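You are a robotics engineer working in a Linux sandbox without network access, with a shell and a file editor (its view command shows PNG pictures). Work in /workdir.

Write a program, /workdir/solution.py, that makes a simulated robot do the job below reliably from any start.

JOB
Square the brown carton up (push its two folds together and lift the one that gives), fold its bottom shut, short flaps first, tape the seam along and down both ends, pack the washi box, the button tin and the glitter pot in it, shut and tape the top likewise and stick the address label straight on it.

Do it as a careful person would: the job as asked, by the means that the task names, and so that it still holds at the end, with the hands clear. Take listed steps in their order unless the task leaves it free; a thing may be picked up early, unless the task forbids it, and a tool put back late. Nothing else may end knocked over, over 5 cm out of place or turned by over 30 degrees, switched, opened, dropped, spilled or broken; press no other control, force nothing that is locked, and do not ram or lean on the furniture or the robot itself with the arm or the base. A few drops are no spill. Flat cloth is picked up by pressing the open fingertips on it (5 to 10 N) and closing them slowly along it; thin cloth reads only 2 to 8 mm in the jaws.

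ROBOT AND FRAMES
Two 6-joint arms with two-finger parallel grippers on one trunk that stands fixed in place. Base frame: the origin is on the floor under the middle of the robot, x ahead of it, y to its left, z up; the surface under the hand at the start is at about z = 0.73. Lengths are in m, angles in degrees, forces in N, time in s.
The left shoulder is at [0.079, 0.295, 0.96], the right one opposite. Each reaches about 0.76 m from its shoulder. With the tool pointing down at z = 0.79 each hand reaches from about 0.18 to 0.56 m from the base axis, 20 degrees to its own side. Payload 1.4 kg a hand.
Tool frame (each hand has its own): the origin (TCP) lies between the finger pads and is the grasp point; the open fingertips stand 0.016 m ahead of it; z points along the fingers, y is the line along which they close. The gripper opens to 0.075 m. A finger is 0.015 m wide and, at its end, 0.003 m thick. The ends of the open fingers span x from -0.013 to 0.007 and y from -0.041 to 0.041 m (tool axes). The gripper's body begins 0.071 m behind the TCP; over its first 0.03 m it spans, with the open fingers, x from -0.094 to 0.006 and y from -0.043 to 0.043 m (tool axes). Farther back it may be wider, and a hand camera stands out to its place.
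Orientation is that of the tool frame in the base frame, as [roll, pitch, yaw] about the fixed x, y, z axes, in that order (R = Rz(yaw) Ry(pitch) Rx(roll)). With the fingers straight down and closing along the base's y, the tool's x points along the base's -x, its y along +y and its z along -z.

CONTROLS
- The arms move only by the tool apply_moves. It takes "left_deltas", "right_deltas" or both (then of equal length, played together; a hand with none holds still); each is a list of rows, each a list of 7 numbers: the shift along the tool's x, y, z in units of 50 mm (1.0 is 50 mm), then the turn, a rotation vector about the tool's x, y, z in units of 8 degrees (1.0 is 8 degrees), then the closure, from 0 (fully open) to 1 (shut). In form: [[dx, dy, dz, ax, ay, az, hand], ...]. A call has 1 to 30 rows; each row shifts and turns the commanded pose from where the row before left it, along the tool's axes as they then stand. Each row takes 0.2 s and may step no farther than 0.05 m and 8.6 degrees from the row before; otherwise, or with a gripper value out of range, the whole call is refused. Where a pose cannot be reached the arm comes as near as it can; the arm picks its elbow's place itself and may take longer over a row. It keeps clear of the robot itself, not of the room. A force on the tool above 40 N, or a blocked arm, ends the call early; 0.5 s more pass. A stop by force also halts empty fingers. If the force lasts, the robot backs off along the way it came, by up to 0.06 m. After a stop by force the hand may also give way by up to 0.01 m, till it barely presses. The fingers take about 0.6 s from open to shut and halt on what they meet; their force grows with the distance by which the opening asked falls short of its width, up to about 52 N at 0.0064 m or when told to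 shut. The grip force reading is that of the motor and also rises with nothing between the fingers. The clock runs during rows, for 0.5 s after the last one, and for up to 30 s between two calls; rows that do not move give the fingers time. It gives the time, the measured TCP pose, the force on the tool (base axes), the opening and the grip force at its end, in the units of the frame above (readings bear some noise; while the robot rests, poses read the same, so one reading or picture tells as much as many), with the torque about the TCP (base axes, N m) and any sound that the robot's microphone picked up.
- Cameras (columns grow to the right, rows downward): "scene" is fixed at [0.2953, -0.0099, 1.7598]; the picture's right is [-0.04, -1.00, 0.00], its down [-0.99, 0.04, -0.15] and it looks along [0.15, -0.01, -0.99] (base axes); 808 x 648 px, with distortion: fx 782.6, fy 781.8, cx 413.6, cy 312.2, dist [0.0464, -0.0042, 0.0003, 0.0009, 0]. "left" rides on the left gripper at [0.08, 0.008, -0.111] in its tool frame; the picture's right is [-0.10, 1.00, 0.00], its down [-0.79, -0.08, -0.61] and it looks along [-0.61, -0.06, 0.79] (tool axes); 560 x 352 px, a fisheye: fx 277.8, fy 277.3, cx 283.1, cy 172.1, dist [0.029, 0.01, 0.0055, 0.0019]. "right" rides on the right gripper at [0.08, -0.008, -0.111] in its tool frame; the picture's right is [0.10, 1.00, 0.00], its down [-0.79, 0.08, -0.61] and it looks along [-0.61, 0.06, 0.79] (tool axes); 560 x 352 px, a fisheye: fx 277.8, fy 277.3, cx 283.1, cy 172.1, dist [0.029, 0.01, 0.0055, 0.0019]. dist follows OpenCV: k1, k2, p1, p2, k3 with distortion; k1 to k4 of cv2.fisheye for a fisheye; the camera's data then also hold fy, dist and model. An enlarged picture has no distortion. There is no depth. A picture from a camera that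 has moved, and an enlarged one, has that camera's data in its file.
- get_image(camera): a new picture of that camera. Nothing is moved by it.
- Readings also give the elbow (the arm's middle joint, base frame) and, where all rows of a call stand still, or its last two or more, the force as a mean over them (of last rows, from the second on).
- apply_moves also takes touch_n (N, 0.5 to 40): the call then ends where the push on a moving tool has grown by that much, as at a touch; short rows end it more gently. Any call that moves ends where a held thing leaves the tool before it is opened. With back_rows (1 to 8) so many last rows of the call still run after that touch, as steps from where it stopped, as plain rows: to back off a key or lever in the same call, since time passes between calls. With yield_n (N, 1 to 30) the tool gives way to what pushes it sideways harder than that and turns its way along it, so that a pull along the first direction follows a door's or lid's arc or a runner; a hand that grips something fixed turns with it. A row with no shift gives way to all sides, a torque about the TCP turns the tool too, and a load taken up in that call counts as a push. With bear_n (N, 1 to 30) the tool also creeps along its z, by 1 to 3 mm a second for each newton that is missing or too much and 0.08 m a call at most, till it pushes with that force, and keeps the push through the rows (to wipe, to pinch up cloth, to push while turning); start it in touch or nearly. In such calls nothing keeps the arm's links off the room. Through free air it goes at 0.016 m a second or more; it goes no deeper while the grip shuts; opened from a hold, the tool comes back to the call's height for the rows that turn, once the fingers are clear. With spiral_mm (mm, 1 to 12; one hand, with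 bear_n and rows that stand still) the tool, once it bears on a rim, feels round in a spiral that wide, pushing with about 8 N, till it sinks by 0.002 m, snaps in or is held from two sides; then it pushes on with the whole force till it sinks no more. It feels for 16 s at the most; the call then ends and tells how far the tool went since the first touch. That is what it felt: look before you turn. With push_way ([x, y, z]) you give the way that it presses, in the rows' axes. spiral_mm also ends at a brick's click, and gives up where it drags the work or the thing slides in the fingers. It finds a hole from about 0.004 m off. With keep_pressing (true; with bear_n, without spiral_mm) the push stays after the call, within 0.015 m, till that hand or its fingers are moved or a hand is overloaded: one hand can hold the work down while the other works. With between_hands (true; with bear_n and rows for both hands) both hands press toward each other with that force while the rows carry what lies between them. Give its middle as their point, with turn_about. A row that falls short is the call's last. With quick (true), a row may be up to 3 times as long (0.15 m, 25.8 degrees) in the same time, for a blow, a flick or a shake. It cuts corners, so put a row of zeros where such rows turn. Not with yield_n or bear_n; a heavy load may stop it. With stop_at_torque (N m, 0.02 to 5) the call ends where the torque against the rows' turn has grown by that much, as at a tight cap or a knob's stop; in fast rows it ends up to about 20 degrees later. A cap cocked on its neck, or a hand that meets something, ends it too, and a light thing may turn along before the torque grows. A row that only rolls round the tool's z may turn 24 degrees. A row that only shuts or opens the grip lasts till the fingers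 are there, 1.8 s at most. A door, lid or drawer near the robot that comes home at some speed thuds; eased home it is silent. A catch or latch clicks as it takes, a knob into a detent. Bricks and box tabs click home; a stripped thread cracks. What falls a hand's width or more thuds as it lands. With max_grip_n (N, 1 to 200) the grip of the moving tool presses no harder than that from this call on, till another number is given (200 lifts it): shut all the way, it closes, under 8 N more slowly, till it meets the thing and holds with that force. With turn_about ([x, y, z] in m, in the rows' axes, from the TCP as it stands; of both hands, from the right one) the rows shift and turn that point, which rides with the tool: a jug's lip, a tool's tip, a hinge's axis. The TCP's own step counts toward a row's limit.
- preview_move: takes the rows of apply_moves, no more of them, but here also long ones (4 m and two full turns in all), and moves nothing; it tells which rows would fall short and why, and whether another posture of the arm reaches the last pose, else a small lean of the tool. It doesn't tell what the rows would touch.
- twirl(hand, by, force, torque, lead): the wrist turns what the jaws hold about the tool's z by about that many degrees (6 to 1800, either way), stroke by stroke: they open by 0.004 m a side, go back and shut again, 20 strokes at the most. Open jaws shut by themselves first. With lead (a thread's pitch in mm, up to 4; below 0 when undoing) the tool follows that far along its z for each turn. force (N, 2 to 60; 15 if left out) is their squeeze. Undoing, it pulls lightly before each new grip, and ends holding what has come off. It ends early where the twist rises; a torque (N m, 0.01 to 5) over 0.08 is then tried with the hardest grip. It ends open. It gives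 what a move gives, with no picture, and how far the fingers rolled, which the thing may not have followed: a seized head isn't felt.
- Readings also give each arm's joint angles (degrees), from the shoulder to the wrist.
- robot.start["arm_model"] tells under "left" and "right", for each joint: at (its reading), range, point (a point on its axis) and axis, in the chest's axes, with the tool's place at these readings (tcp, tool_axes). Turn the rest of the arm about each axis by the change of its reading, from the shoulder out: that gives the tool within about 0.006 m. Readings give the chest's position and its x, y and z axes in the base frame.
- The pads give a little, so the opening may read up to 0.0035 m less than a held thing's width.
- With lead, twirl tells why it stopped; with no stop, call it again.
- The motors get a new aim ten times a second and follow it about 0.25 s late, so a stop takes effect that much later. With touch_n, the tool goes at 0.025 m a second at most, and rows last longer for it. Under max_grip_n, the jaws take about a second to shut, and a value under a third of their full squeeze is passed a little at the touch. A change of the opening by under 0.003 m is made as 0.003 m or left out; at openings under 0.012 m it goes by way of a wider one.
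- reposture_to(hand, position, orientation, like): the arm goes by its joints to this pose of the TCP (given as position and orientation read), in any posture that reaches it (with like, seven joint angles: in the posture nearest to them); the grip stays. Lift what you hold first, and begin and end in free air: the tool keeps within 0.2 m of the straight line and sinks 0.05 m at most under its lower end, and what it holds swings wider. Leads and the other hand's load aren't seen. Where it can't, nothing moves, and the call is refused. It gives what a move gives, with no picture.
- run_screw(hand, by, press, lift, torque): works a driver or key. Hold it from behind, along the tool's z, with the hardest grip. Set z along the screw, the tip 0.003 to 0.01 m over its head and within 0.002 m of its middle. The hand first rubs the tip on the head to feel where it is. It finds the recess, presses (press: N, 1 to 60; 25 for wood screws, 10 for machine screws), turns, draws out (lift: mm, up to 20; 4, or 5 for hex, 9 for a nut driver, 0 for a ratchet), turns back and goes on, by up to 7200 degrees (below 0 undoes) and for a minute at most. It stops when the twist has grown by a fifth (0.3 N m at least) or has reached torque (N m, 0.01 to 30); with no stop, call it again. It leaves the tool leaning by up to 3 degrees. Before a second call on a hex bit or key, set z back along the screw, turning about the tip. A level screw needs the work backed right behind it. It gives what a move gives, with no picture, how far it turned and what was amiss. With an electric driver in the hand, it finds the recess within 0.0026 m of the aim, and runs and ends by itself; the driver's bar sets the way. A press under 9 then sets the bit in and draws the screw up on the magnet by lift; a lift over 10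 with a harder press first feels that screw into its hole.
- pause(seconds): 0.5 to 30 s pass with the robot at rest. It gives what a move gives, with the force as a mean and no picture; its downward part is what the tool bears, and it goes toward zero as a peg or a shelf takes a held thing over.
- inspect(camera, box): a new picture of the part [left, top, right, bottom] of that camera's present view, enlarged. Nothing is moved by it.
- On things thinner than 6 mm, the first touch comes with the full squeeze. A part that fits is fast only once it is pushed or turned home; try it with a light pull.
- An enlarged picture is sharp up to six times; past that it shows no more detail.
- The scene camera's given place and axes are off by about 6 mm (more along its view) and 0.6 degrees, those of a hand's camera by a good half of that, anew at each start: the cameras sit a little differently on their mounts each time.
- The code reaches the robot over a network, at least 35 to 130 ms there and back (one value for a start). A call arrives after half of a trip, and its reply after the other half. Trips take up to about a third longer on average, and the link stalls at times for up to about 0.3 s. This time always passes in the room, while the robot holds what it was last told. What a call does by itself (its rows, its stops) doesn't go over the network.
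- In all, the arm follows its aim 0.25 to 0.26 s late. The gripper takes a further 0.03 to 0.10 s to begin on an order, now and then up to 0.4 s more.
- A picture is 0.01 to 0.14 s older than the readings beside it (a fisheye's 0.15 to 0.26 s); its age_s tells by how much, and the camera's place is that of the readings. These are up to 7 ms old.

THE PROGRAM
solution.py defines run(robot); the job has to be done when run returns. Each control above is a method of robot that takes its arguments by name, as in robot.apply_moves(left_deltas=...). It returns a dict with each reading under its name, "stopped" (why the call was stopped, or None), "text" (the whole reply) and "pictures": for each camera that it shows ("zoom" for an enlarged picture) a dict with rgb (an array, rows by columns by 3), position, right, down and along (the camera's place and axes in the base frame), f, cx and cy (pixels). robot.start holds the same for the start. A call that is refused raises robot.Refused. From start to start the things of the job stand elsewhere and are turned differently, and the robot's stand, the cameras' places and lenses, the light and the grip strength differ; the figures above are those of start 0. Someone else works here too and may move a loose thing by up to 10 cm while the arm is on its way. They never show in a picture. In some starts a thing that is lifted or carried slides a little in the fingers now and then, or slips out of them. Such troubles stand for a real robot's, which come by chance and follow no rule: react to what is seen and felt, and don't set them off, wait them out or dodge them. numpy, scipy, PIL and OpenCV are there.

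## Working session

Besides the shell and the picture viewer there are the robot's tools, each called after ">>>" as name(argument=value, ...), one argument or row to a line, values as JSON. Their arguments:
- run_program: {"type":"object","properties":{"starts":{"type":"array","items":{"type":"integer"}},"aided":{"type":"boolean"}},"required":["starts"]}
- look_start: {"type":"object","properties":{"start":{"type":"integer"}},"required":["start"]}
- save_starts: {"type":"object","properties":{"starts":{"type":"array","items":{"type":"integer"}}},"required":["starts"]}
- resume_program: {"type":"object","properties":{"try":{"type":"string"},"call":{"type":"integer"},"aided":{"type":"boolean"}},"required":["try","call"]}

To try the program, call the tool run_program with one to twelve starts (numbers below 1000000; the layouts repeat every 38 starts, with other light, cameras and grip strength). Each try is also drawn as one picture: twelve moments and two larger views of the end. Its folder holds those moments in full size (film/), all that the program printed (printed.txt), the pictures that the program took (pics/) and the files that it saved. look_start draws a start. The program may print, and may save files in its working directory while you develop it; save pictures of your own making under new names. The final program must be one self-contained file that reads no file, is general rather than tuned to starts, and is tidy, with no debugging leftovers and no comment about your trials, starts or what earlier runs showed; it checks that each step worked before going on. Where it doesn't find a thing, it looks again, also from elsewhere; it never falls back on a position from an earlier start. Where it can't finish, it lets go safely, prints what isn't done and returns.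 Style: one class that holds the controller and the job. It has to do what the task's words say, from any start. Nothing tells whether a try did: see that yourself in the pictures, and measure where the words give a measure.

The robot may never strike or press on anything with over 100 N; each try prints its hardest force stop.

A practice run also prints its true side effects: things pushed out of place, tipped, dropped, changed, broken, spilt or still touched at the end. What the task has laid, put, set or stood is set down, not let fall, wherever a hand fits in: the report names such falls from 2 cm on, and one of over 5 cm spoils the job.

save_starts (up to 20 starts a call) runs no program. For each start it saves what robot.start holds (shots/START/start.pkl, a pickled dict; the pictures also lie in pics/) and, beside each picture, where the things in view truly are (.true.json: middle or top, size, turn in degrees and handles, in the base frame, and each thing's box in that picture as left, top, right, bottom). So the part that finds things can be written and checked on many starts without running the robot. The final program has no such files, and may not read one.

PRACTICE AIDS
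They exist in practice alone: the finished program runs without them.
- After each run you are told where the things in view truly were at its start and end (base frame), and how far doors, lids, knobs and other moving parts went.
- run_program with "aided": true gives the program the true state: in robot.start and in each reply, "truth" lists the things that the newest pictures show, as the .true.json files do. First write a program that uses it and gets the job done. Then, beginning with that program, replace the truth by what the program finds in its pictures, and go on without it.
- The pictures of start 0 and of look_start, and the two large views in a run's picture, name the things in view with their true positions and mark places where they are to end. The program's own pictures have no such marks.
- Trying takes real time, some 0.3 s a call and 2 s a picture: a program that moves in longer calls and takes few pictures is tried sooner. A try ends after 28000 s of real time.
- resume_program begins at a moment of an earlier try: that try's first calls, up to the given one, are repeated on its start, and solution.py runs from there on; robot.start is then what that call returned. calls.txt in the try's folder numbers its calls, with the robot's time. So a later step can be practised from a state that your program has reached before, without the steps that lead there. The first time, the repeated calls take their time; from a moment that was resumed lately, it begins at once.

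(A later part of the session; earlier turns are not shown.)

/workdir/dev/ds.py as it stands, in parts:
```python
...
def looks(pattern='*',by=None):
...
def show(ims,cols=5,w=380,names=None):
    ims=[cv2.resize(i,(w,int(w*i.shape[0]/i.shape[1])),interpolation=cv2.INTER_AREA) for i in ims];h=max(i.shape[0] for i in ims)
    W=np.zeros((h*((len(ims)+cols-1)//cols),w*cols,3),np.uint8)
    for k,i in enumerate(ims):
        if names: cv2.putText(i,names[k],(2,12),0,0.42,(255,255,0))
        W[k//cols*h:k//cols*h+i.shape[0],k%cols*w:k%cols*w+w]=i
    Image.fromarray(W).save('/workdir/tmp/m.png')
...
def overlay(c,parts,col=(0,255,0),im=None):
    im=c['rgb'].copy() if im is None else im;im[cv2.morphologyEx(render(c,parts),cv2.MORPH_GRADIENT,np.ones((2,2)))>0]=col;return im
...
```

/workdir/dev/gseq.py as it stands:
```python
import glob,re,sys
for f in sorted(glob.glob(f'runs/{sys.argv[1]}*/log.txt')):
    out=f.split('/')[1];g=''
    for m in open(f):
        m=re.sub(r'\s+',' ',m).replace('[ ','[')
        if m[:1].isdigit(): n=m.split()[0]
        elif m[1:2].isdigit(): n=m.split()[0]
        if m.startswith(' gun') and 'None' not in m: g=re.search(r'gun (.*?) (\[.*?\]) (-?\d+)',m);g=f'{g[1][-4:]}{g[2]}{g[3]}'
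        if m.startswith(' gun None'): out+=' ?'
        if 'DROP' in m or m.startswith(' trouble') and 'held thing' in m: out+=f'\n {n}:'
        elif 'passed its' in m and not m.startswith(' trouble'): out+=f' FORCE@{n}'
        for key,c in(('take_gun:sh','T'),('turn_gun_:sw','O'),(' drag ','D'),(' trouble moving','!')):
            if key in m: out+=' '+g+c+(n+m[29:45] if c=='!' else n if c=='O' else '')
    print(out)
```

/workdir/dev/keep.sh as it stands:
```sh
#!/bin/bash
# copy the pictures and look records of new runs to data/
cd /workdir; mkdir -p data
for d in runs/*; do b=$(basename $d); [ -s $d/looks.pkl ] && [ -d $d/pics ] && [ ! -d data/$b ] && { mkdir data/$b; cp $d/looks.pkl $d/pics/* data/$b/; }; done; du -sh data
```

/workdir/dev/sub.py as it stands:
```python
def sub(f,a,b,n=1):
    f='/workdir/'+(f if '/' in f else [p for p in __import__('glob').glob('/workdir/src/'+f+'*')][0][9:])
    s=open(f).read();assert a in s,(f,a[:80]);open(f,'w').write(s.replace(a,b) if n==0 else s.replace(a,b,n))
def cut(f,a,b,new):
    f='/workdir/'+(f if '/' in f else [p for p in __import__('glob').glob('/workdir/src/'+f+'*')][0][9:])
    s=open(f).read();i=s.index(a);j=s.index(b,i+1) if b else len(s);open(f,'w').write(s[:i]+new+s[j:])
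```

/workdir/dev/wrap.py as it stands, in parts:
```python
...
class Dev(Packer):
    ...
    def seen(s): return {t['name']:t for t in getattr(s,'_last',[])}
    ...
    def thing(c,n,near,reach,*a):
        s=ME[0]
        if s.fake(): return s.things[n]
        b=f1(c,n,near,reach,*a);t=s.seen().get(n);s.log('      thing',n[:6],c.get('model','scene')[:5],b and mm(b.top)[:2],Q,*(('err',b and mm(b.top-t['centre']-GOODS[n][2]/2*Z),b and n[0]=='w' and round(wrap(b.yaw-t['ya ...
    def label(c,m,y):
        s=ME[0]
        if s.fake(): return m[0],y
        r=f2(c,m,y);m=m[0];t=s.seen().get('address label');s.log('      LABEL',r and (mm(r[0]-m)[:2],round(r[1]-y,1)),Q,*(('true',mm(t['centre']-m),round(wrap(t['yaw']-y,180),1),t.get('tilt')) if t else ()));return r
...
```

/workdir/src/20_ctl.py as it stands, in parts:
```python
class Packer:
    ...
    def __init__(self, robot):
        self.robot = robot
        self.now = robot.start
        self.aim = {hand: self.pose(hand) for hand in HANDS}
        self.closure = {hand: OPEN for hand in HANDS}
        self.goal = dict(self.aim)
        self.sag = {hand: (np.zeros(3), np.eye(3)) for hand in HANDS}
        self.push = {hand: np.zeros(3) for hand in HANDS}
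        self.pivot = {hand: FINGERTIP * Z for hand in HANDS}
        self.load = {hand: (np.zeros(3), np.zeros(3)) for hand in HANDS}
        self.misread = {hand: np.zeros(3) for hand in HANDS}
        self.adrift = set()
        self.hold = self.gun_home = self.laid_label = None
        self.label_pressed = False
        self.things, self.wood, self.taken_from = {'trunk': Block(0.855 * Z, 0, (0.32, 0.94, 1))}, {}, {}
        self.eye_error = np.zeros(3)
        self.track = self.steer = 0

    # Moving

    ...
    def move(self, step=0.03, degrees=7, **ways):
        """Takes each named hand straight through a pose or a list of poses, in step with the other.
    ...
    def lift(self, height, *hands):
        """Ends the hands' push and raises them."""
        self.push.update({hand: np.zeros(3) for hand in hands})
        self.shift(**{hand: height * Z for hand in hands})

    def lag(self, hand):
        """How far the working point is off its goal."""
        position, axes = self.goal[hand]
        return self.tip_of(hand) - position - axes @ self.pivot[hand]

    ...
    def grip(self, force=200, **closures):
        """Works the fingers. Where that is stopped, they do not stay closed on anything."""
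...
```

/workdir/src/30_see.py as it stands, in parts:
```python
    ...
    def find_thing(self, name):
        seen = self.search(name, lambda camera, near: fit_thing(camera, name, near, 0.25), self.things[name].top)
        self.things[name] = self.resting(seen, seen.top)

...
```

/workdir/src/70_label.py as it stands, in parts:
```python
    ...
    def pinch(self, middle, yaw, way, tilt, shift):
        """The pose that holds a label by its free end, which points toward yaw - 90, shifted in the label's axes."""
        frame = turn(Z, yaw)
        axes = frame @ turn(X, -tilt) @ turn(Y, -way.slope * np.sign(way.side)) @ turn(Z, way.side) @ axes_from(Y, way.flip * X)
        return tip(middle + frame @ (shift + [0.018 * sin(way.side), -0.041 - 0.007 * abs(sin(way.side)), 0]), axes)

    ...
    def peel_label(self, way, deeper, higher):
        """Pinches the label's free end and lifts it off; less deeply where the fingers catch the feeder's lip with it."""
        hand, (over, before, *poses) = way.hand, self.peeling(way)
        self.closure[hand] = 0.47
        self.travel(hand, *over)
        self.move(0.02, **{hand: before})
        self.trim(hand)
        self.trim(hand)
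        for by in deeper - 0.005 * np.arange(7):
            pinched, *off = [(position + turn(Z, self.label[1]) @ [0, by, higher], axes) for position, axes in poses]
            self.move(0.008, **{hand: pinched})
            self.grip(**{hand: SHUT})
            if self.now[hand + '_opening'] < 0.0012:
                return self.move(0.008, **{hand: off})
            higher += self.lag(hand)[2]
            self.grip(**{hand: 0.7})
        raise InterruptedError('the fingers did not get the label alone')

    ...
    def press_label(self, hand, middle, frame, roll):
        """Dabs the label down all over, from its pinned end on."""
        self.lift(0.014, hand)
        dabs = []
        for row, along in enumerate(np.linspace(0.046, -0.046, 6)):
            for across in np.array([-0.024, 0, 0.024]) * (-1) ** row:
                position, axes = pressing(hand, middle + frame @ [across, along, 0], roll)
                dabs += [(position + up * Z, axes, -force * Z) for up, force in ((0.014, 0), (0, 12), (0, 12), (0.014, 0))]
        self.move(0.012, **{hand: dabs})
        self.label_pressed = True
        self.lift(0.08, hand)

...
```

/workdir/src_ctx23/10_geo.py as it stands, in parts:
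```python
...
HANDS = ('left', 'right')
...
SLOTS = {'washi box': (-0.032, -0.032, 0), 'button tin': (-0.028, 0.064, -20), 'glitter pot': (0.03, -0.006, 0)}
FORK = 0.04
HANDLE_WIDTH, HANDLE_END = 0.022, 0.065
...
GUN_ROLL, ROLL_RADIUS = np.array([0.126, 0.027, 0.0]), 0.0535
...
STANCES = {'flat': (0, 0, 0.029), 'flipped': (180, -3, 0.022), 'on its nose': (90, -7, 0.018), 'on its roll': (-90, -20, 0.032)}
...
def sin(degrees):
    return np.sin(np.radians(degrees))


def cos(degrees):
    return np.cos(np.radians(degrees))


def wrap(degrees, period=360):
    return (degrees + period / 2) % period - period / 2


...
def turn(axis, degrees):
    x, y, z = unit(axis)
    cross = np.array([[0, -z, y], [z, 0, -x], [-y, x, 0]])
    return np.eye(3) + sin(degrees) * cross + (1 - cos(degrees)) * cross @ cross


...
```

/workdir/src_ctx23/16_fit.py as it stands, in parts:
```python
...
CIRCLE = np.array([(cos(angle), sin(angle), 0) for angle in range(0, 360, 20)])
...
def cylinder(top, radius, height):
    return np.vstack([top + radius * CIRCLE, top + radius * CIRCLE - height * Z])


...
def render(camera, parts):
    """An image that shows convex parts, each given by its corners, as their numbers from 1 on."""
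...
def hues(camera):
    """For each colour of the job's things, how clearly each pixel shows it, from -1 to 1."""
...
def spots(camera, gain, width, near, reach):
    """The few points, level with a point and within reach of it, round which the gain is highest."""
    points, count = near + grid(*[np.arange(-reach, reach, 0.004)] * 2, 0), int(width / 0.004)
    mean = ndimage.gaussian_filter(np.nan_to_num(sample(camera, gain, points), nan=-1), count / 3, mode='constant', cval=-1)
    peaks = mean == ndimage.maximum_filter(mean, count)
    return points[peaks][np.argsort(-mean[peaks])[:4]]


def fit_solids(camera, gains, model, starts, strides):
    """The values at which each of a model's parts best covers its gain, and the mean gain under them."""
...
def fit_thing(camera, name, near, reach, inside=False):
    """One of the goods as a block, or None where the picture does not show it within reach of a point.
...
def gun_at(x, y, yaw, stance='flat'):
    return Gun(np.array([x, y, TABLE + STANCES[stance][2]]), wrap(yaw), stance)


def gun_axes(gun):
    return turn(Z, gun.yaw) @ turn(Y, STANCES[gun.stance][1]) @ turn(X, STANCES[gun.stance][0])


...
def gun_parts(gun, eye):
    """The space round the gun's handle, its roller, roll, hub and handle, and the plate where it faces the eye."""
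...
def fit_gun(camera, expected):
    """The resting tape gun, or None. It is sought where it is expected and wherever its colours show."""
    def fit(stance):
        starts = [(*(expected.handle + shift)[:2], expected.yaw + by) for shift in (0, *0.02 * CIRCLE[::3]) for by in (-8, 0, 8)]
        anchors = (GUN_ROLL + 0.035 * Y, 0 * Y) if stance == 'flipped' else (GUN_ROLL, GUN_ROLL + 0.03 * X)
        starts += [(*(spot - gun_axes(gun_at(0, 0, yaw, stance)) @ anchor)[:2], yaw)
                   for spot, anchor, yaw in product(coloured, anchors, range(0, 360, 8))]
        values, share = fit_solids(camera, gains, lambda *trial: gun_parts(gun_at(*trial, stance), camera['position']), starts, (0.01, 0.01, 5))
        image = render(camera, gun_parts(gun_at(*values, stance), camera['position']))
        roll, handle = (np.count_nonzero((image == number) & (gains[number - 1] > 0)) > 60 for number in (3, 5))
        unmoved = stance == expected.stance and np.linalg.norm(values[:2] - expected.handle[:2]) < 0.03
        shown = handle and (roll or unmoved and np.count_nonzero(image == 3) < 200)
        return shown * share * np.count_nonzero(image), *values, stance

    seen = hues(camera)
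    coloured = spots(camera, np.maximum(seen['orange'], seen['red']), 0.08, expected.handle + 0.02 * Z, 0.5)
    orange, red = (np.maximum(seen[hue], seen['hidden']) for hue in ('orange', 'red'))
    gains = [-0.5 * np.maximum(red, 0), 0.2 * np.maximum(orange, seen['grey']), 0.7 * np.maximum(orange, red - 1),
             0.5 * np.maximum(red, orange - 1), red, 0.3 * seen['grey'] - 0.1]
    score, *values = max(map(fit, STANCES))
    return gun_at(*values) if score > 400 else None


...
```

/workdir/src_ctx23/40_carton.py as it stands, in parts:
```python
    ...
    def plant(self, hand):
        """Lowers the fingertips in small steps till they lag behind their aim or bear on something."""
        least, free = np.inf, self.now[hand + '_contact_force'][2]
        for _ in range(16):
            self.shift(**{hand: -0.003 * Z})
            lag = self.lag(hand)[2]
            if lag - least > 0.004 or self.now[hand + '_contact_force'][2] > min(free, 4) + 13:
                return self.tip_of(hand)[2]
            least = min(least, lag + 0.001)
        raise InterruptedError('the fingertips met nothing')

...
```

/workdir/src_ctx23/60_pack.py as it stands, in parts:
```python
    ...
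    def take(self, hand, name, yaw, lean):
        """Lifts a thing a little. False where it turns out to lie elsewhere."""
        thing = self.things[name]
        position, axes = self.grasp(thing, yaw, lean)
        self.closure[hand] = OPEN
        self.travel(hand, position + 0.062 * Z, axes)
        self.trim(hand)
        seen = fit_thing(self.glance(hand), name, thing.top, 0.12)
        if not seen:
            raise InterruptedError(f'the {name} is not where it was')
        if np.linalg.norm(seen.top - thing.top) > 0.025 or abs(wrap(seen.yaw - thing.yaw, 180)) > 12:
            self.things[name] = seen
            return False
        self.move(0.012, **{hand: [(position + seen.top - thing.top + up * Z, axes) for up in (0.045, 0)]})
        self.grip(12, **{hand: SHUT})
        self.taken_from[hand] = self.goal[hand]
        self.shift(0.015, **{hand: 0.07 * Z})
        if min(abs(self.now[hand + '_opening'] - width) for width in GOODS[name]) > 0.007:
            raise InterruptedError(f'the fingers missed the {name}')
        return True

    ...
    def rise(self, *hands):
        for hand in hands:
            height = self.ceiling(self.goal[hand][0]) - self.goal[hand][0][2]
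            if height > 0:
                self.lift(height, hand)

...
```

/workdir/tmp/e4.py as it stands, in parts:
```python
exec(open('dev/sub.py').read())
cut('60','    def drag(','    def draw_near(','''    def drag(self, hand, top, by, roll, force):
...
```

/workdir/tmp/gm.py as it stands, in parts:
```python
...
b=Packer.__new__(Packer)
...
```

```bash
cd /workdir; dev/keep.sh >/dev/null; python3 dev/gseq.py 158_start265; dev/sm 158_start265 "^ (gun|trouble|drag|taped)|stopped" 130 | tail -16; echo; dev/sm 158_start255 "^ (thing|trouble|drag|packed|recover|draw)|stopped|out of" 110 | sed -n '7,30p'
```

```text
158_start265 flat[299 -471]-12T flat[302 -644]25T flat[299 -647]21T flat[306 -665]27T ?
 gun flat [385 -627] 25 err [9 1 0] 4 0
 gun flat [560 -662] 107 err [184 -34 0] 86 0
 gun flat [383 -630] 25 err [7 -2 0] 4 0
 gun flat [603 -622] 139 err [227 6 0] 118 0
 gun flat [383 -628] 25 err [7 0 0] 4 0
 gun flat [559 -662] 107 err [183 -34 0] 86 0
 gun flat [384 -630] 25 err [8 -2 0] 4 0
 gun flat [544 -661] 108 err [168 -33 0] 87 0
 gun flat [382 -628] 25 err [6 0 0] 4 0
 gun flat [559 -663] 107 err [183 -35 0] 86 0
 gun flat [382 -629] 24 err [6 -1 0] 3 0
 gun flat [378 -633] 24 err [2 -5 0] 3 0
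 gun flat [559 -664] 107 err [183 -36 0] 86 0
 gun flat [383 -630] 25 err [7 -2 0] 4 0
 gun flat [560 -662] 107 err [184 -34 0] 86 0
 gun None

 thing button fishe [666 48] 0.53 err [20 -20 0] 
 draw near button tin [666 48 768] 0
 drag left [666 48 768] [-50 -87 0] 90 5
 thing button scene [636 67] 0.79 err [-5 3 0] 
 thing button fishe [665 28] 0.32 err [24 -36 0] 
 draw near button tin [665 28 768] 0
 drag right [665 28 768] [-50 -87 0] 90 5
 recover
 thing button scene [637 67] 0.79 err [-4 3 0] 
 packed button tin False
 thing button fishe [660 30] 0.37 err [19 -34 0] 
 draw near button tin [660 30 768] 0
 drag right [660 30 768] [-50 -87 0] 90 5
 recover
 thing button scene [637 67] 0.79 err [-4 3 0] 
 packed button tin False
 thing button fishe [660 34] 0.35 err [19 -30 0] 
 draw near button tin [660 34 768] 0
 drag right [660 34 768] [-50 -87 0] 90 5
 recover
 thing button scene [637 68] 0.79 err [-4 4 0] 
 packed button tin False
 thing button fishe [664 23] 0.38 err [23 -41 0] 
 draw near button tin [664 23 768] 0
```

```bash
cd /workdir; grep -h "peel_labe\|label plan\|trouble stick" runs/158_start262/log.txt | sed 's/\[ */[/g; s/  */ /g' | grep -v ":tr" | cut -c1-130 | head -24
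```

```text
 label plan right -80 0 20 -1 [454 -320] [26. -1. 0.]
754 1443 peel_labe:mo r [485 85 813] e [4 5 2] [-1 0 0] F [-6 -3 4] o 40 m 13 
757 1446 peel_labe:mo r [455 110 806] e [-6 -4 -5] [0 0 1] F [5 2 -3] o 40 m 17 
758 1448 peel_labe:gr r [455 110 807] e [-5 -4 -4] [0 0 1] F [4 2 -2] o 0 m 17 
759 1451 peel_labe:mo r [478 112 908] e [-2 -1 -3] [1 -1 0] F [1 1 -3] o 0 m 16 
 trouble sticking the label on stopped in row 30 (left hand): the force on the tool passed its limit 
 label plan right -80 0 20 -1 [454 -320] [21. -1. 0.]
819 1625 peel_labe:mo r [480 81 811] e [-1 0 0] [-1 1 -1] F [-6 -2 3] o 40 m 13 
822 1628 peel_labe:mo r [447 112 805] e [-4 -2 -6] [0 0 1] F [5 2 -4] o 40 m 17 
823 1629 peel_labe:gr r [446 113 813] e [-5 -2 2] [1 0 2] F [1 0 1] o 3 m 17 
824 1630 peel_labe:gr r [448 113 811] e [-3 -1 0] [0 0 1] F [4 2 -4] o 22 m 17 
825 1631 peel_labe:mo r [454 113 814] e [-3 -1 0] [0 0 1] F [-4 -3 2] o 22 m 17 
826 1632 peel_labe:gr r [455 114 815] e [-1 0 2] [1 0 1] F [-2 0 2] o 0 m 17 
827 1636 peel_labe:mo r [476 114 911] e [0 1 -2] [0 0 0] F [-1 1 -2] o 0 m 16 
 trouble sticking the label on stopped in row 3 (left hand): the force on the tool passed its limit a
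 label plan right -80 0 20 -1 [454 -320] [25. -1. 0.]
888 1811 peel_labe:mo r [482 79 810] e [1 -1 -1] [0 1 -1] F [-5 -3 4] o 40 m 13 
891 1815 peel_labe:mo r [440 113 817] e [-4 -1 -4] [0 0 1] F [4 3 -4] o 40 m 18 
892 1816 peel_labe:gr r [440 113 815] e [-3 -1 -6] [-1 2 0] F [1 1 -1] o 4 m 18 
893 1817 peel_labe:gr r [441 113 816] e [-3 -1 -5] [0 1 0] F [2 0 -4] o 22 m 18 
894 1818 peel_labe:mo r [447 115 817] e [-2 1 2] [0 0 0] F [-4 -2 4] o 22 m 18 
895 1819 peel_labe:gr r [449 115 818] e [0 1 3] [0 0 0] F [-2 0 2] o 0 m 18 
896 1823 peel_labe:mo r [468 115 911] e [0 1 -4] [0 0 0] F [0 0 -2] o 0 m 17 
 trouble sticking the label on stopped in row 26 (left hand): the force on the tool passed its limit 
```

```bash
cd /workdir; export OMP_NUM_THREADS=1; cat > tmp/v.py <<'E'
exec(open('dev/ds.py').read())
ims=[];N=[]
L=list(looks('158_start265','sight_gun'))
d=L[-3];c=d['camera'];g=fit_gun(c,gun_at(.383,-.63,25));ims.append(overlay(c,gun_parts(g,c['position'])));N.append(d['name'])
d=L[-2];c=d['camera'];g=fit_gun(c,gun_at(.383,-.63,25));ims.append(overlay(c,gun_parts(g,c['position'])));N.append(d['name'])
L=[d for d in looks('158_start255','take') if d['cam']!='scene']
for d in (L[0],L[2]):
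    c=d['camera'];b=fit_thing(c,'button tin',d['things']['button tin'][0],.12);ims.append(overlay(c,[cylinder(b.top,.026,.032)]));N.append(d['name'])
    ims.append(np.dstack([np.uint8(127+127*hues(c)['button tin'])]*3));N.append('')
print(d['wood'])
show(ims,3,520,N)
E
python3 tmp/v.py; dev/lg2 158_start262 759 777 150 | grep -v "^wall" | cut -c1-125
```

```text
{'left': array([0.036, 0.08 , 5.075], dtype=float32), 'right': array([0.057, 0.097, 4.806], dtype=float32), 'scene': array([0.087, 0.125, 4.805], dtype=float32)}
759 1451 peel_labe:mo r [478 112 908] e [-2 -1 -3] [1 -1 0] F [1 1 -3] o 0 m 16 
760 1455 travel:sw r [428 -365 949] e [2 4 4] [1 1 0] F [2 -2 -2] o 0 m 15 
761 1456 lay_label:mo r [428 -367 898] e [1 4 3] [1 1 0] F [0 -1 2] o 0 m 15 
762 1457 lay_label:tr r [428 -370 896] e [1 1 1] [-1 0 0] F [0 0 3] o 0 m 15 
763 1460 lay_label:mo r [435 -386 847] e [0 1 3] [0 0 0] F [0 2 1] o 0 m 18 
764 inspect scene [360, 340, 609, 551]
LABEL None 0.0 true [-17 486 -24] 63.5 0
765 1464 travel:sw l [414 -302 908] e [0 3 0] [0 0 0] F [-4 8 -1] o 0 m 3 
766 1466 travel:mo l [413 -300 871] e [-1 5 -4] [1 1 0] F [1 -4 -1] o 0 m 10 
767 1466 pin_label:tr l [415 -307 879] e [1 -2 4] [-1 0 0] F [-5 8 0] o 0 m 10 
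768 1469 pin_label:mo l [424 -323 856] e [10 -18 21] [-6 -3 0] F [-3 3 13] o 0 m 17 
769 1470 lay_label:gr r [436 -387 847] e [0 0 3] [0 -1 0] F [0 1 0] o 11 m 18 
770 1472 lay_label:sh r [429 -429 856] e [3 -3 0] [-1 0 -1] F [2 2 -4] o 11 m 13 
771 1473 lay_label:sh r [406 -450 939] e [4 -6 3] [-2 -1 -1] F [1 0 -1] o 11 m 10 
772 1477 park:sw r [15 -597 1046] e [7 -1 6] [-1 -1 1] F [0 0 -3] o 11 m 32 
773 1478 press_lab:li l [422 -317 863] e [8 -12 14] [-4 -2 0] F [0 0 1] o 0 m 14 
774 1485 press_lab:mo l [435 -293 860] e [6 96 11] [18 17 4] F [-1 3 5] o 0 m 24 
775 1492 press_lab:mo l [425 -325 862] e [-4 63 13] [12 13 2] F [3 -4 6] o 0 m 25 
776 1498 press_lab:mo l [410 -350 863] e [-19 38 14] [8 10 0] F [2 -1 9] o 0 m 23 
777 1505 press_lab:mo l [453 -328 862] e [24 60 13] [8 11 3] F [-2 4 10] o 0 m 20 
```

View /workdir/tmp/m.png

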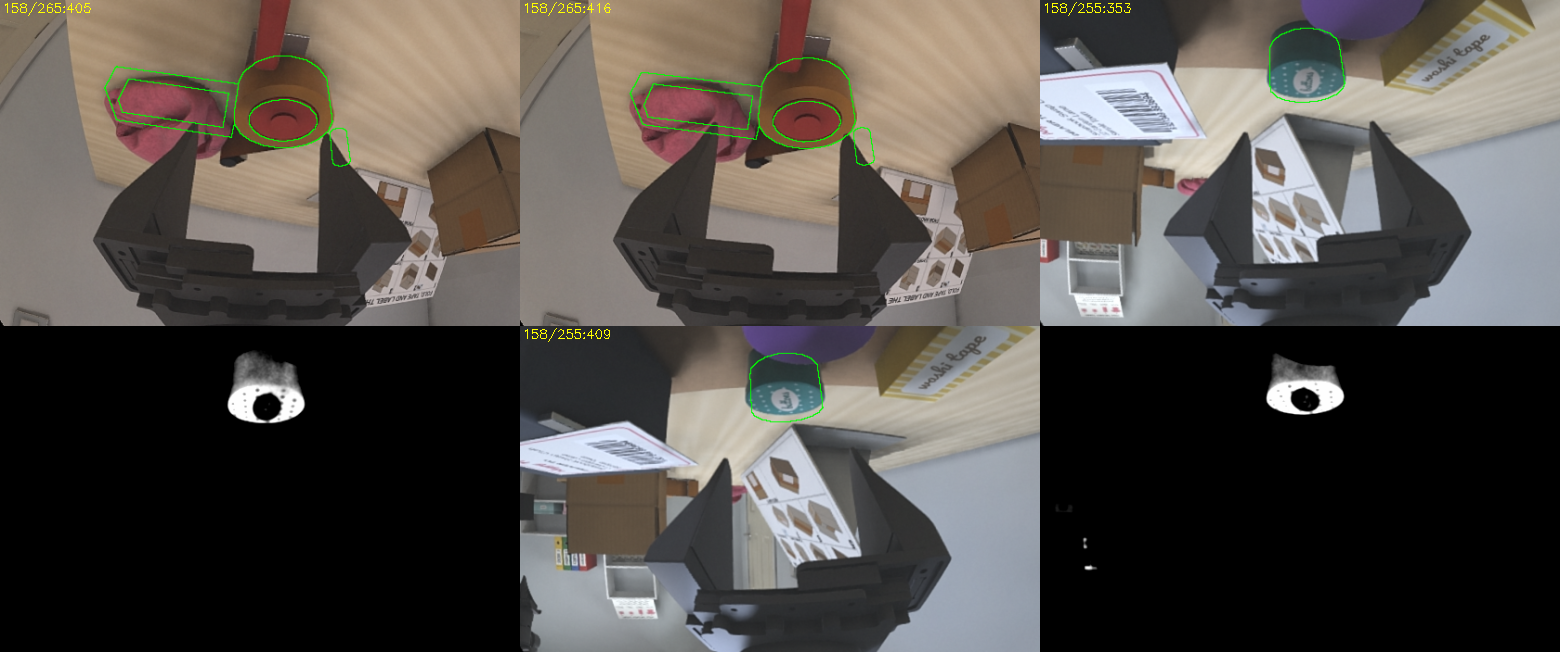

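```bash
cd /workdir; export OMP_NUM_THREADS=1; cat dev/bg.py | head -24; grep -h "label plan\|pin_label\|press_lab" runs/138_start186/log.txt runs/131_start180/log.txt runs/138_start225/log.txt| sed 's/\[ */[/g; s/  */ /g' | grep -v ":tr\|:li" | cut -c1-100; cat > tmp/v.py <<'E'
exec(open('dev/ds.py').read())
ims=[];N=[]
for r,by,k in(('158_start262','find_label',-1),('158_start262','lay_label',0),('138_start186','lay_label',0),('158_start256','find_carton',-1)):
    d=list(looks(r,by))[k];ims.append(d['camera']['rgb']);N.append(d['name'])
show(ims,4,420,N)
E
python3 tmp/v.py
```

```text
# benchmark of the gun fit: bg.py PATTERN
exec(open('/workdir/dev/ds.py').read())
from multiprocessing import Pool
def one(run):
    out=[]
    for k,d in enumerate((d for d in looks(run) if {'sight_gun','find_gun','grip_gun'}&set(d['by']))):
        t=d['T'].get('red tape gun');g=d['gun'];e=gun_at(*g[0][:2],g[1])
        if t and 'handles' in t and np.linalg.norm(t['handles'][0]-e.handle)<.03 and k%3: continue
        t0=time.time();r=fit_gun(d['camera'],e);c=d['camera']
        err=mm(r.handle-t['handles'][0]) if r and t and 'handles' in t else None
        bad=err is None and (r or t) or err is not None and (np.abs(err).max()>22 or abs(wrap(r.yaw-t['yaw']))>7 or abs(abs(STANCES[r.stance][0])-t.get('tilt',0))>30)
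        out.append((d['name'],r and r.stance,err,r and t and round(wrap(r.yaw-t['yaw']),1),t and t.get('tilt',0),time.time()-t0,(overlay(c,gun_parts(r,c['position'])) if r else c['rgb']) if bad else None))
    return out
R=sum(Pool(2).map(one,[os.path.basename(p) for p in sorted(glob.glob('/workdir/data/'+sys.argv[1]))],1),[])
G=[r for r in R if r[-1] is None and r[2] is not None];print(len(R),len(G),'mm',np.percentile([np.hypot(*r[2][:2]) for r in G],[50,90,99]),'deg',np.percentile([abs(r[3]) for r in G],[50,90,99]),'s',np.mean([r[5] for r in R]))
B=[r for r in R if r[-1] is not None]
for r in B: print(*r[:5],end='; ')
print('\nodd ok:',[(r[0],r[1]) for r in G if r[1]!='flat'][:int(os.environ.get('N',20))])
if B: show([r[-1] for r in B[:16]],4,350,[r[0] for r in B])
 label plan right -80 0 20 -1 [450 -320] [18. -1. 0.]
829 1492 pin_label:mo l [424 -313 856] e [11 -18 21] [-6 -4 0] F [-2 3 14] o 0 m 27 
835 1507 press_lab:mo l [440 -287 862] e [24 93 13] [12 10 5] F [3 -6 6] o 0 m 30 
836 1514 press_lab:mo l [429 -316 855] e [13 64 6] [10 8 4] F [0 3 15] o 0 m 20 
837 1521 press_lab:mo l [414 -337 859] e [-1 43 10] [7 6 2] F [1 3 11] o 0 m 23 
838 1527 press_lab:mo l [454 -326 860] e [39 54 11] [6 6 4] F [-1 2 10] o 0 m 13 
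839 1534 press_lab:mo l [435 -350 861] e [20 30 12] [2 4 2] F [-1 1 10] o 0 m 15 
840 1540 press_lab:mo l [421 -369 861] e [6 10 12] [1 2 1] F [2 -1 14] o 0 m 6 
841 1547 press_lab:mo l [462 -358 862] e [46 22 13] [-3 0 4] F [-3 4 12] o 0 m 6 
842 1554 press_lab:mo l [445 -382 861] e [29 -2 12] [-8 -5 1] F [-1 2 14] o 0 m 3 
843 1559 press_lab:mo l [426 -386 869] e [10 -6 20] [-4 -3 1] F [2 0 3] o 0 m 4 
 label plan right -70 0 20 -1 [450 -320] [366. -1. 0.]
767 1415 pin_label:mo l [421 -300 833] e [4 -6 -2] [-2 -1 0] F [0 0 9] o 0 m 27 
773 1430 press_lab:mo l [439 -279 838] e [36 98 -11] [13 9 7] F [5 -8 0] o 0 m 25 
774 1437 press_lab:mo l [419 -303 836] e [16 74 -13] [12 9 4] F [-3 6 5] o 0 m 19 
775 1444 press_lab:mo l [399 -328 833] e [-4 49 -16] [7 5 1] F [0 0 10] o 0 m 29 
776 1450 press_lab:mo l [448 -320 832] e [45 56 -17] [2 3 5] F [-2 5 10] o 0 m 25 
777 1457 press_lab:mo l [426 -342 833] e [23 35 -16] [2 3 3] F [-2 4 11] o 0 m 17 
778 1463 press_lab:mo l [404 -363 833] e [1 14 -16] [2 3 0] F [0 1 10] o 0 m 9 
779 1470 press_lab:mo l [449 -357 832] e [46 20 -17] [-2 -1 3] F [-4 7 13] o 0 m 5 
780 1476 press_lab:mo l [429 -376 836] e [26 1 -13] [-4 -4 1] F [0 1 8] o 0 m 4 
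781 1482 press_lab:mo l [405 -377 842] e [2 0 -7] [0 -1 0] F [-2 2 -1] o 0 m 4 
 label plan right -90 8 20 -1 [442 -250] [45. -1. 0.]
741 1370 pin_label:mo l [392 -241 836] e [1 1 1] [0 0 0] F [-1 0 17] o 0 m 22 
747 1386 press_lab:mo l [398 -214 834] e [-32 103 -15] [18 11 2] F [-2 5 20] o 0 m 37 
748 1392 press_lab:mo l [381 -262 841] e [-50 55 -8] [13 7 -1] F [2 -4 7] o 0 m 29 
749 1399 press_lab:mo l [410 -264 836] e [-20 53 -13] [12 7 1] F [-6 8 18] o 0 m 19 
750 1405 press_lab:mo l [441 -259 844] e [11 59 -5] [8 5 3] F [-6 6 -1] o 0 m 22 
751 1412 press_lab:mo l [417 -302 845] e [-13 15 -4] [5 3 -1] F [0 -1 2] o 0 m 14 
752 1419 press_lab:mo l [457 -279 839] e [27 38 -10] [2 1 3] F [0 0 10] o 0 m 25 
753 1425 press_lab:mo l [450 -302 839] e [20 15 -10] [-1 -1 2] F [-6 7 20] o 0 m 20 
754 1430 press_lab:mo l [434 -321 852] e [3 -4 3] [-1 -1 0] F [-1 3 -2] o 0 m 13 
```

View /workdir/tmp/m.png

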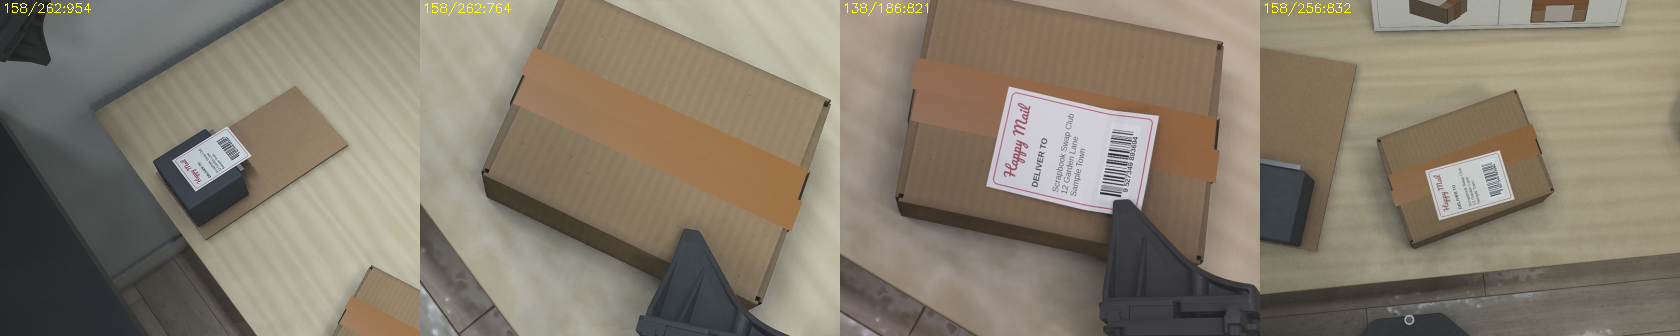

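```bash
cd /workdir; export OMP_NUM_THREADS=1; cat > tmp/e.py <<'E'
exec(open('dev/sub.py').read())
sub('70',"[0.018 * sin(way.side), -0.041","[0.01 * sin(way.side), -0.041")
sub('70',"turn(Z, self.label[1]) @ [0, by, higher], axes) for position, axes in poses]","shift, axes) for position, axes in poses]")
sub('70',"            pinched, *off =","            shift = turn(Z, self.label[1]) @ [-deeper * sin(way.side), by, higher]\n            pinched, *off =")
sub('70',"""        self.lift(0.014, hand)
        dabs = []
""","""        dabs, raised = [], max(self.lag(hand)[2] - 0.004, 0)
        self.lift(0.014 + raised, hand)
""")
sub('70',"frame @ [across, along, 0], roll)","frame @ [across, along, raised], roll)")
cut('60','        if np.linalg.norm(seen.top - thing.top) > 0.025','        self.grip(12,','''        # A slanting view tells the distance poorly.
        offset = turn(Z, yaw) @ ((seen.top - thing.top) @ turn(Z, yaw) * [cos(lean) ** 2, 1, 0])
        if np.linalg.norm(offset) > self.leeway or abs(wrap(seen.yaw - thing.yaw, 180)) > 500 * self.leeway:
            self.leeway += 0.01
            self.rise(*HANDS)
            self.find_thing(name)
            return False
        self.leeway = LEEWAY
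        self.move(0.012, **{hand: [(position + offset + up * Z, axes) for up in (0.045, 0)]})
''')
sub('60',"for _ in range(16):","for _ in range(24):")
sub('10',"FORK = 0.04","FORK, LEEWAY = 0.04, 0.025")
sub('20',"        self.track = self.steer = 0\n","        self.track = self.steer = 0\n        self.leeway = LEEWAY\n")
cut('16','    def fit(stance):','        values, share = fit_solids(camera, gains','''    def anywhere(stance):
        anchors = (GUN_ROLL + 0.035 * Y, 0 * Y) if stance == 'flipped' else (GUN_ROLL, GUN_ROLL + 0.03 * X)
        return nearby + [(*(spot - gun_axes(gun_at(0, 0, yaw, stance)) @ anchor)[:2], yaw)
                         for spot, anchor, yaw in product(coloured, anchors, range(0, 360, 8))]

    def fit(stance, starts):
''')
sub('16',"return shown * share * np.count_nonzero(image), *values, stance","return shown * share * np.count_nonzero(image) * (1.4 if near else 1), *values, stance")
sub('16',"""        unmoved = stance == expected.stance and np.linalg.norm(values[:2] - expected.handle[:2]) < 0.03
        shown = handle and (roll or unmoved and np""","""        near = np.linalg.norm(values[:2] - expected.handle[:2]) < 0.04
        shown = handle and (roll or near and stance == expected.stance and np""")
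sub('16',"""    seen = hues(camera)
    coloured = spots(camera, np.maximum(seen['orange']""","""    seen = hues(camera)
    nearby = [(*(expected.handle + shift)[:2], expected.yaw + by) for shift in (0, *0.02 * CIRCLE[::3]) for by in (-8, 0, 8)]
    coloured = spots(camera, np.maximum(seen['orange']""")
sub('16',"max(map(fit, STANCES))","max(fit(expected.stance, nearby), *(fit(stance, anywhere(stance)) for stance in STANCES))")
sub('16',"gains = [-0.5 * np.maximum(red, 0)","gains = [-np.maximum(red, 0)")
sub('dev/bg.py',"e=gun_at(*g[0][:2],g[1])","e=gun_at(*g[0][:2],*g[1:])")
sub('dev/bg.py',"and k%3:","and k%8:")
E
python3 tmp/e.py; time N=0 python3 dev/bg.py '15[6-8]*'
```

```text
190 121 mm [ 8.544 17.464 22.569] deg [1.5  3.7  4.28] s 1.1756500670784398
156/12:243 on its roll [  75  167 -136] 150.9 90; 156/12:248 on its roll [  59  -42 -136] 24.6 90; 156/12:253 on its nose [  65  -55 -150] 27.8 90; 156/12:356 None None None 0; 156/12:490 on its roll [-26   4   0] -0.9 90; 156/12:534 None None None 0; 156/12:602 on its roll [-25   2   0] -0.8 90; 156/3:168 on its roll [  90  195 -136] 153.7 90; 156/3:173 None None None 90; 156/3:253 on its nose [ -19  154 -150] 161.1 90; 156/3:258 on its roll [  70  -24 -136] 26.4 90; 156/3:263 on its roll [  40  -36 -136] 12.9 90; 157/16:184 on its nose [  63  190 -150] 162.5 90; 157/16:189 on its nose [  53  -18 -150] 24.1 90; 157/16:194 on its roll [  61  -46 -136] 23.9 90; 157/16:216 None None None 90; 157/16:276 on its nose [  60  184 -150] 161.3 90; 157/16:281 on its roll [  56  -33 -136] 23.8 90; 157/16:287 on its roll [  29  -39 -136] 14.7 90; 157/16:308 on its roll [  16  -46 -136] 8.7 90; 157/16:313 on its roll [  33  -20 -136] 17.0 90; 157/16:341 on its roll [  29  -26 -136] 16.3 90; 157/16:361 on its roll [  41  -36 -136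] 20.7 90; 157/16:389 on its roll [  37  -22 -136] 20.8 90; 157/16:409 None None None 90; 157/16:527 on its nose [  50  191 -150] 157.0 90; 157/16:532 on its roll [  40  -24 -136] 15.0 90; 157/16:537 on its nose [  34  -24 -150] 18.9 90; 157/16:558 on its roll [  14  -48 -136] 6.7 90; 157/16:562 None None None 90; 157/16:565 on its roll [  55    8 -136] 23.0 90; 157/16:568 None None None 90; 157/16:571 on its nose [  61  180 -150] 161.2 90; 157/16:575 on its roll [  26  -45 -136] 12.3 90; 157/16:580 on its roll [  35  -43 -136] 16.6 90; 157/16:608 on its roll [  31  -25 -136] 16.4 90; 157/16:629 None None None 90; 157/22:140 on its nose [  -8  157 -150] 148.5 90; 157/22:145 on its roll [  58  -17 -136] 21.5 90; 157/22:150 on its roll [  49  -19 -136] 17.0 90; 157/22:171 on its nose [  18  -52 -150] 2.3 90; 157/22:175 on its roll [  57  -39 -136] 18.1 90; 157/22:231 on its nose [   6  176 -150] 171.7 90; 157/22:236 on its nose [  66  -43 -150] 30.6 90; 157/22:241 on its roll [  48  -42 -136] 17.8 90; 157/22:260 None None None 174; 157/22:332 None None None 176; 157/22:378 on its nose [-30 171 -11] 112.1 0; 158/256:22 flat [28 -7  0] 0.0 0; 158/256:27 flat [29 -7  0] 1.5 0; 158/256:32 flat [33 -6  0] 0.5 0; 158/256:629 flat [24 -2  0] -0.4 0; 158/257:27 flat [ 25 -16   0] -0.3 0; 158/257:32 flat [ 30 -15   0] -0.0 0; 158/257:368 None None None 0; 158/257:371 None None None 0; 158/257:375 None None None 0; 158/257:383 None None None 0; 158/257:1077 flat [ 30 -14   0] 0.3 0; 158/265:23 on its nose [ 11  10 -11] -1.1 0; 158/265:347 flat [180 -38   0] 85.0 0; 158/265:358 flat [182 -36   0] 85.1 0; 158/265:366 flat [180 -38   0] 83.9 0; 158/265:370 on its roll [220  43   3] 132.7 0; 158/265:384 on its nose [224 -12 -11] 131.8 0; 158/265:391 flat [183 -34   0] 85.3 0; 158/265:398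 flat [163 -34   0] 85.0 0; 158/265:405 flat [181 -36   0] 84.6 0; 
odd ok: []
real	2m27.371s
user	3m56.948s
sys	0m3.437s
```

```bash
cd /workdir; export OMP_NUM_THREADS=1; cat > tmp/v.py <<'E'
exec(open('dev/ds.py').read())
ims=[];N=[]
for r,n in(('158_start265',405),('158_start257',368),('157_start22',260)):
    d=next(d for d in looks(r,'sight_gun find_gun peek overlook') if d['n']==n);c=d['camera'];h=hues(c);t=d['T']['red tape gun']
    g=gun_at(*t['handles'][0][:2],t['yaw'],'flat' if t.get('tilt',0)<9 else 'flipped');im=render(c,gun_parts(g,c['position']))
    print(d['name'],d['wood']['right'],[np.median(c['tints'][im==k],0) for k in(3,4,5)],np.median(c['tints'][85:115,140:220].reshape(-1,3),0))
    ims+=[c['rgb'],np.dstack([np.uint8(127+127*h[k]) for k in('red','orange','hidden')])];N+=[d['name'],'']
show(ims,4,400,N)
E
python3 tmp/v.py
```

```text
158/265:405 [0.132 0.163 5.034] [array([ 0.228,  0.168, -0.806], dtype=float32), array([ 0.601, -0.118, -1.006], dtype=float32), array([ 0.672, -0.1  , -1.066], dtype=float32)] [ 0.499 -0.254 -0.69 ]
158/257:368 [0.14  0.172 5.192] [array([ 0.089, -0.057, -0.431], dtype=float32), array([ 0.295, -0.183, -0.594], dtype=float32), array([ 0.046, -0.057, -0.554], dtype=float32)] [-0.003 -0.003 -0.013]
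157/22:260 [0.114 0.19  5.309] [array([ 0.104, -0.066, -0.115], dtype=float32), array([ 0.309, -0.187, -0.352], dtype=float32), array([ 0.446, -0.11 , -0.618], dtype=float32)] [-0.013 -0.014  0.096]
```

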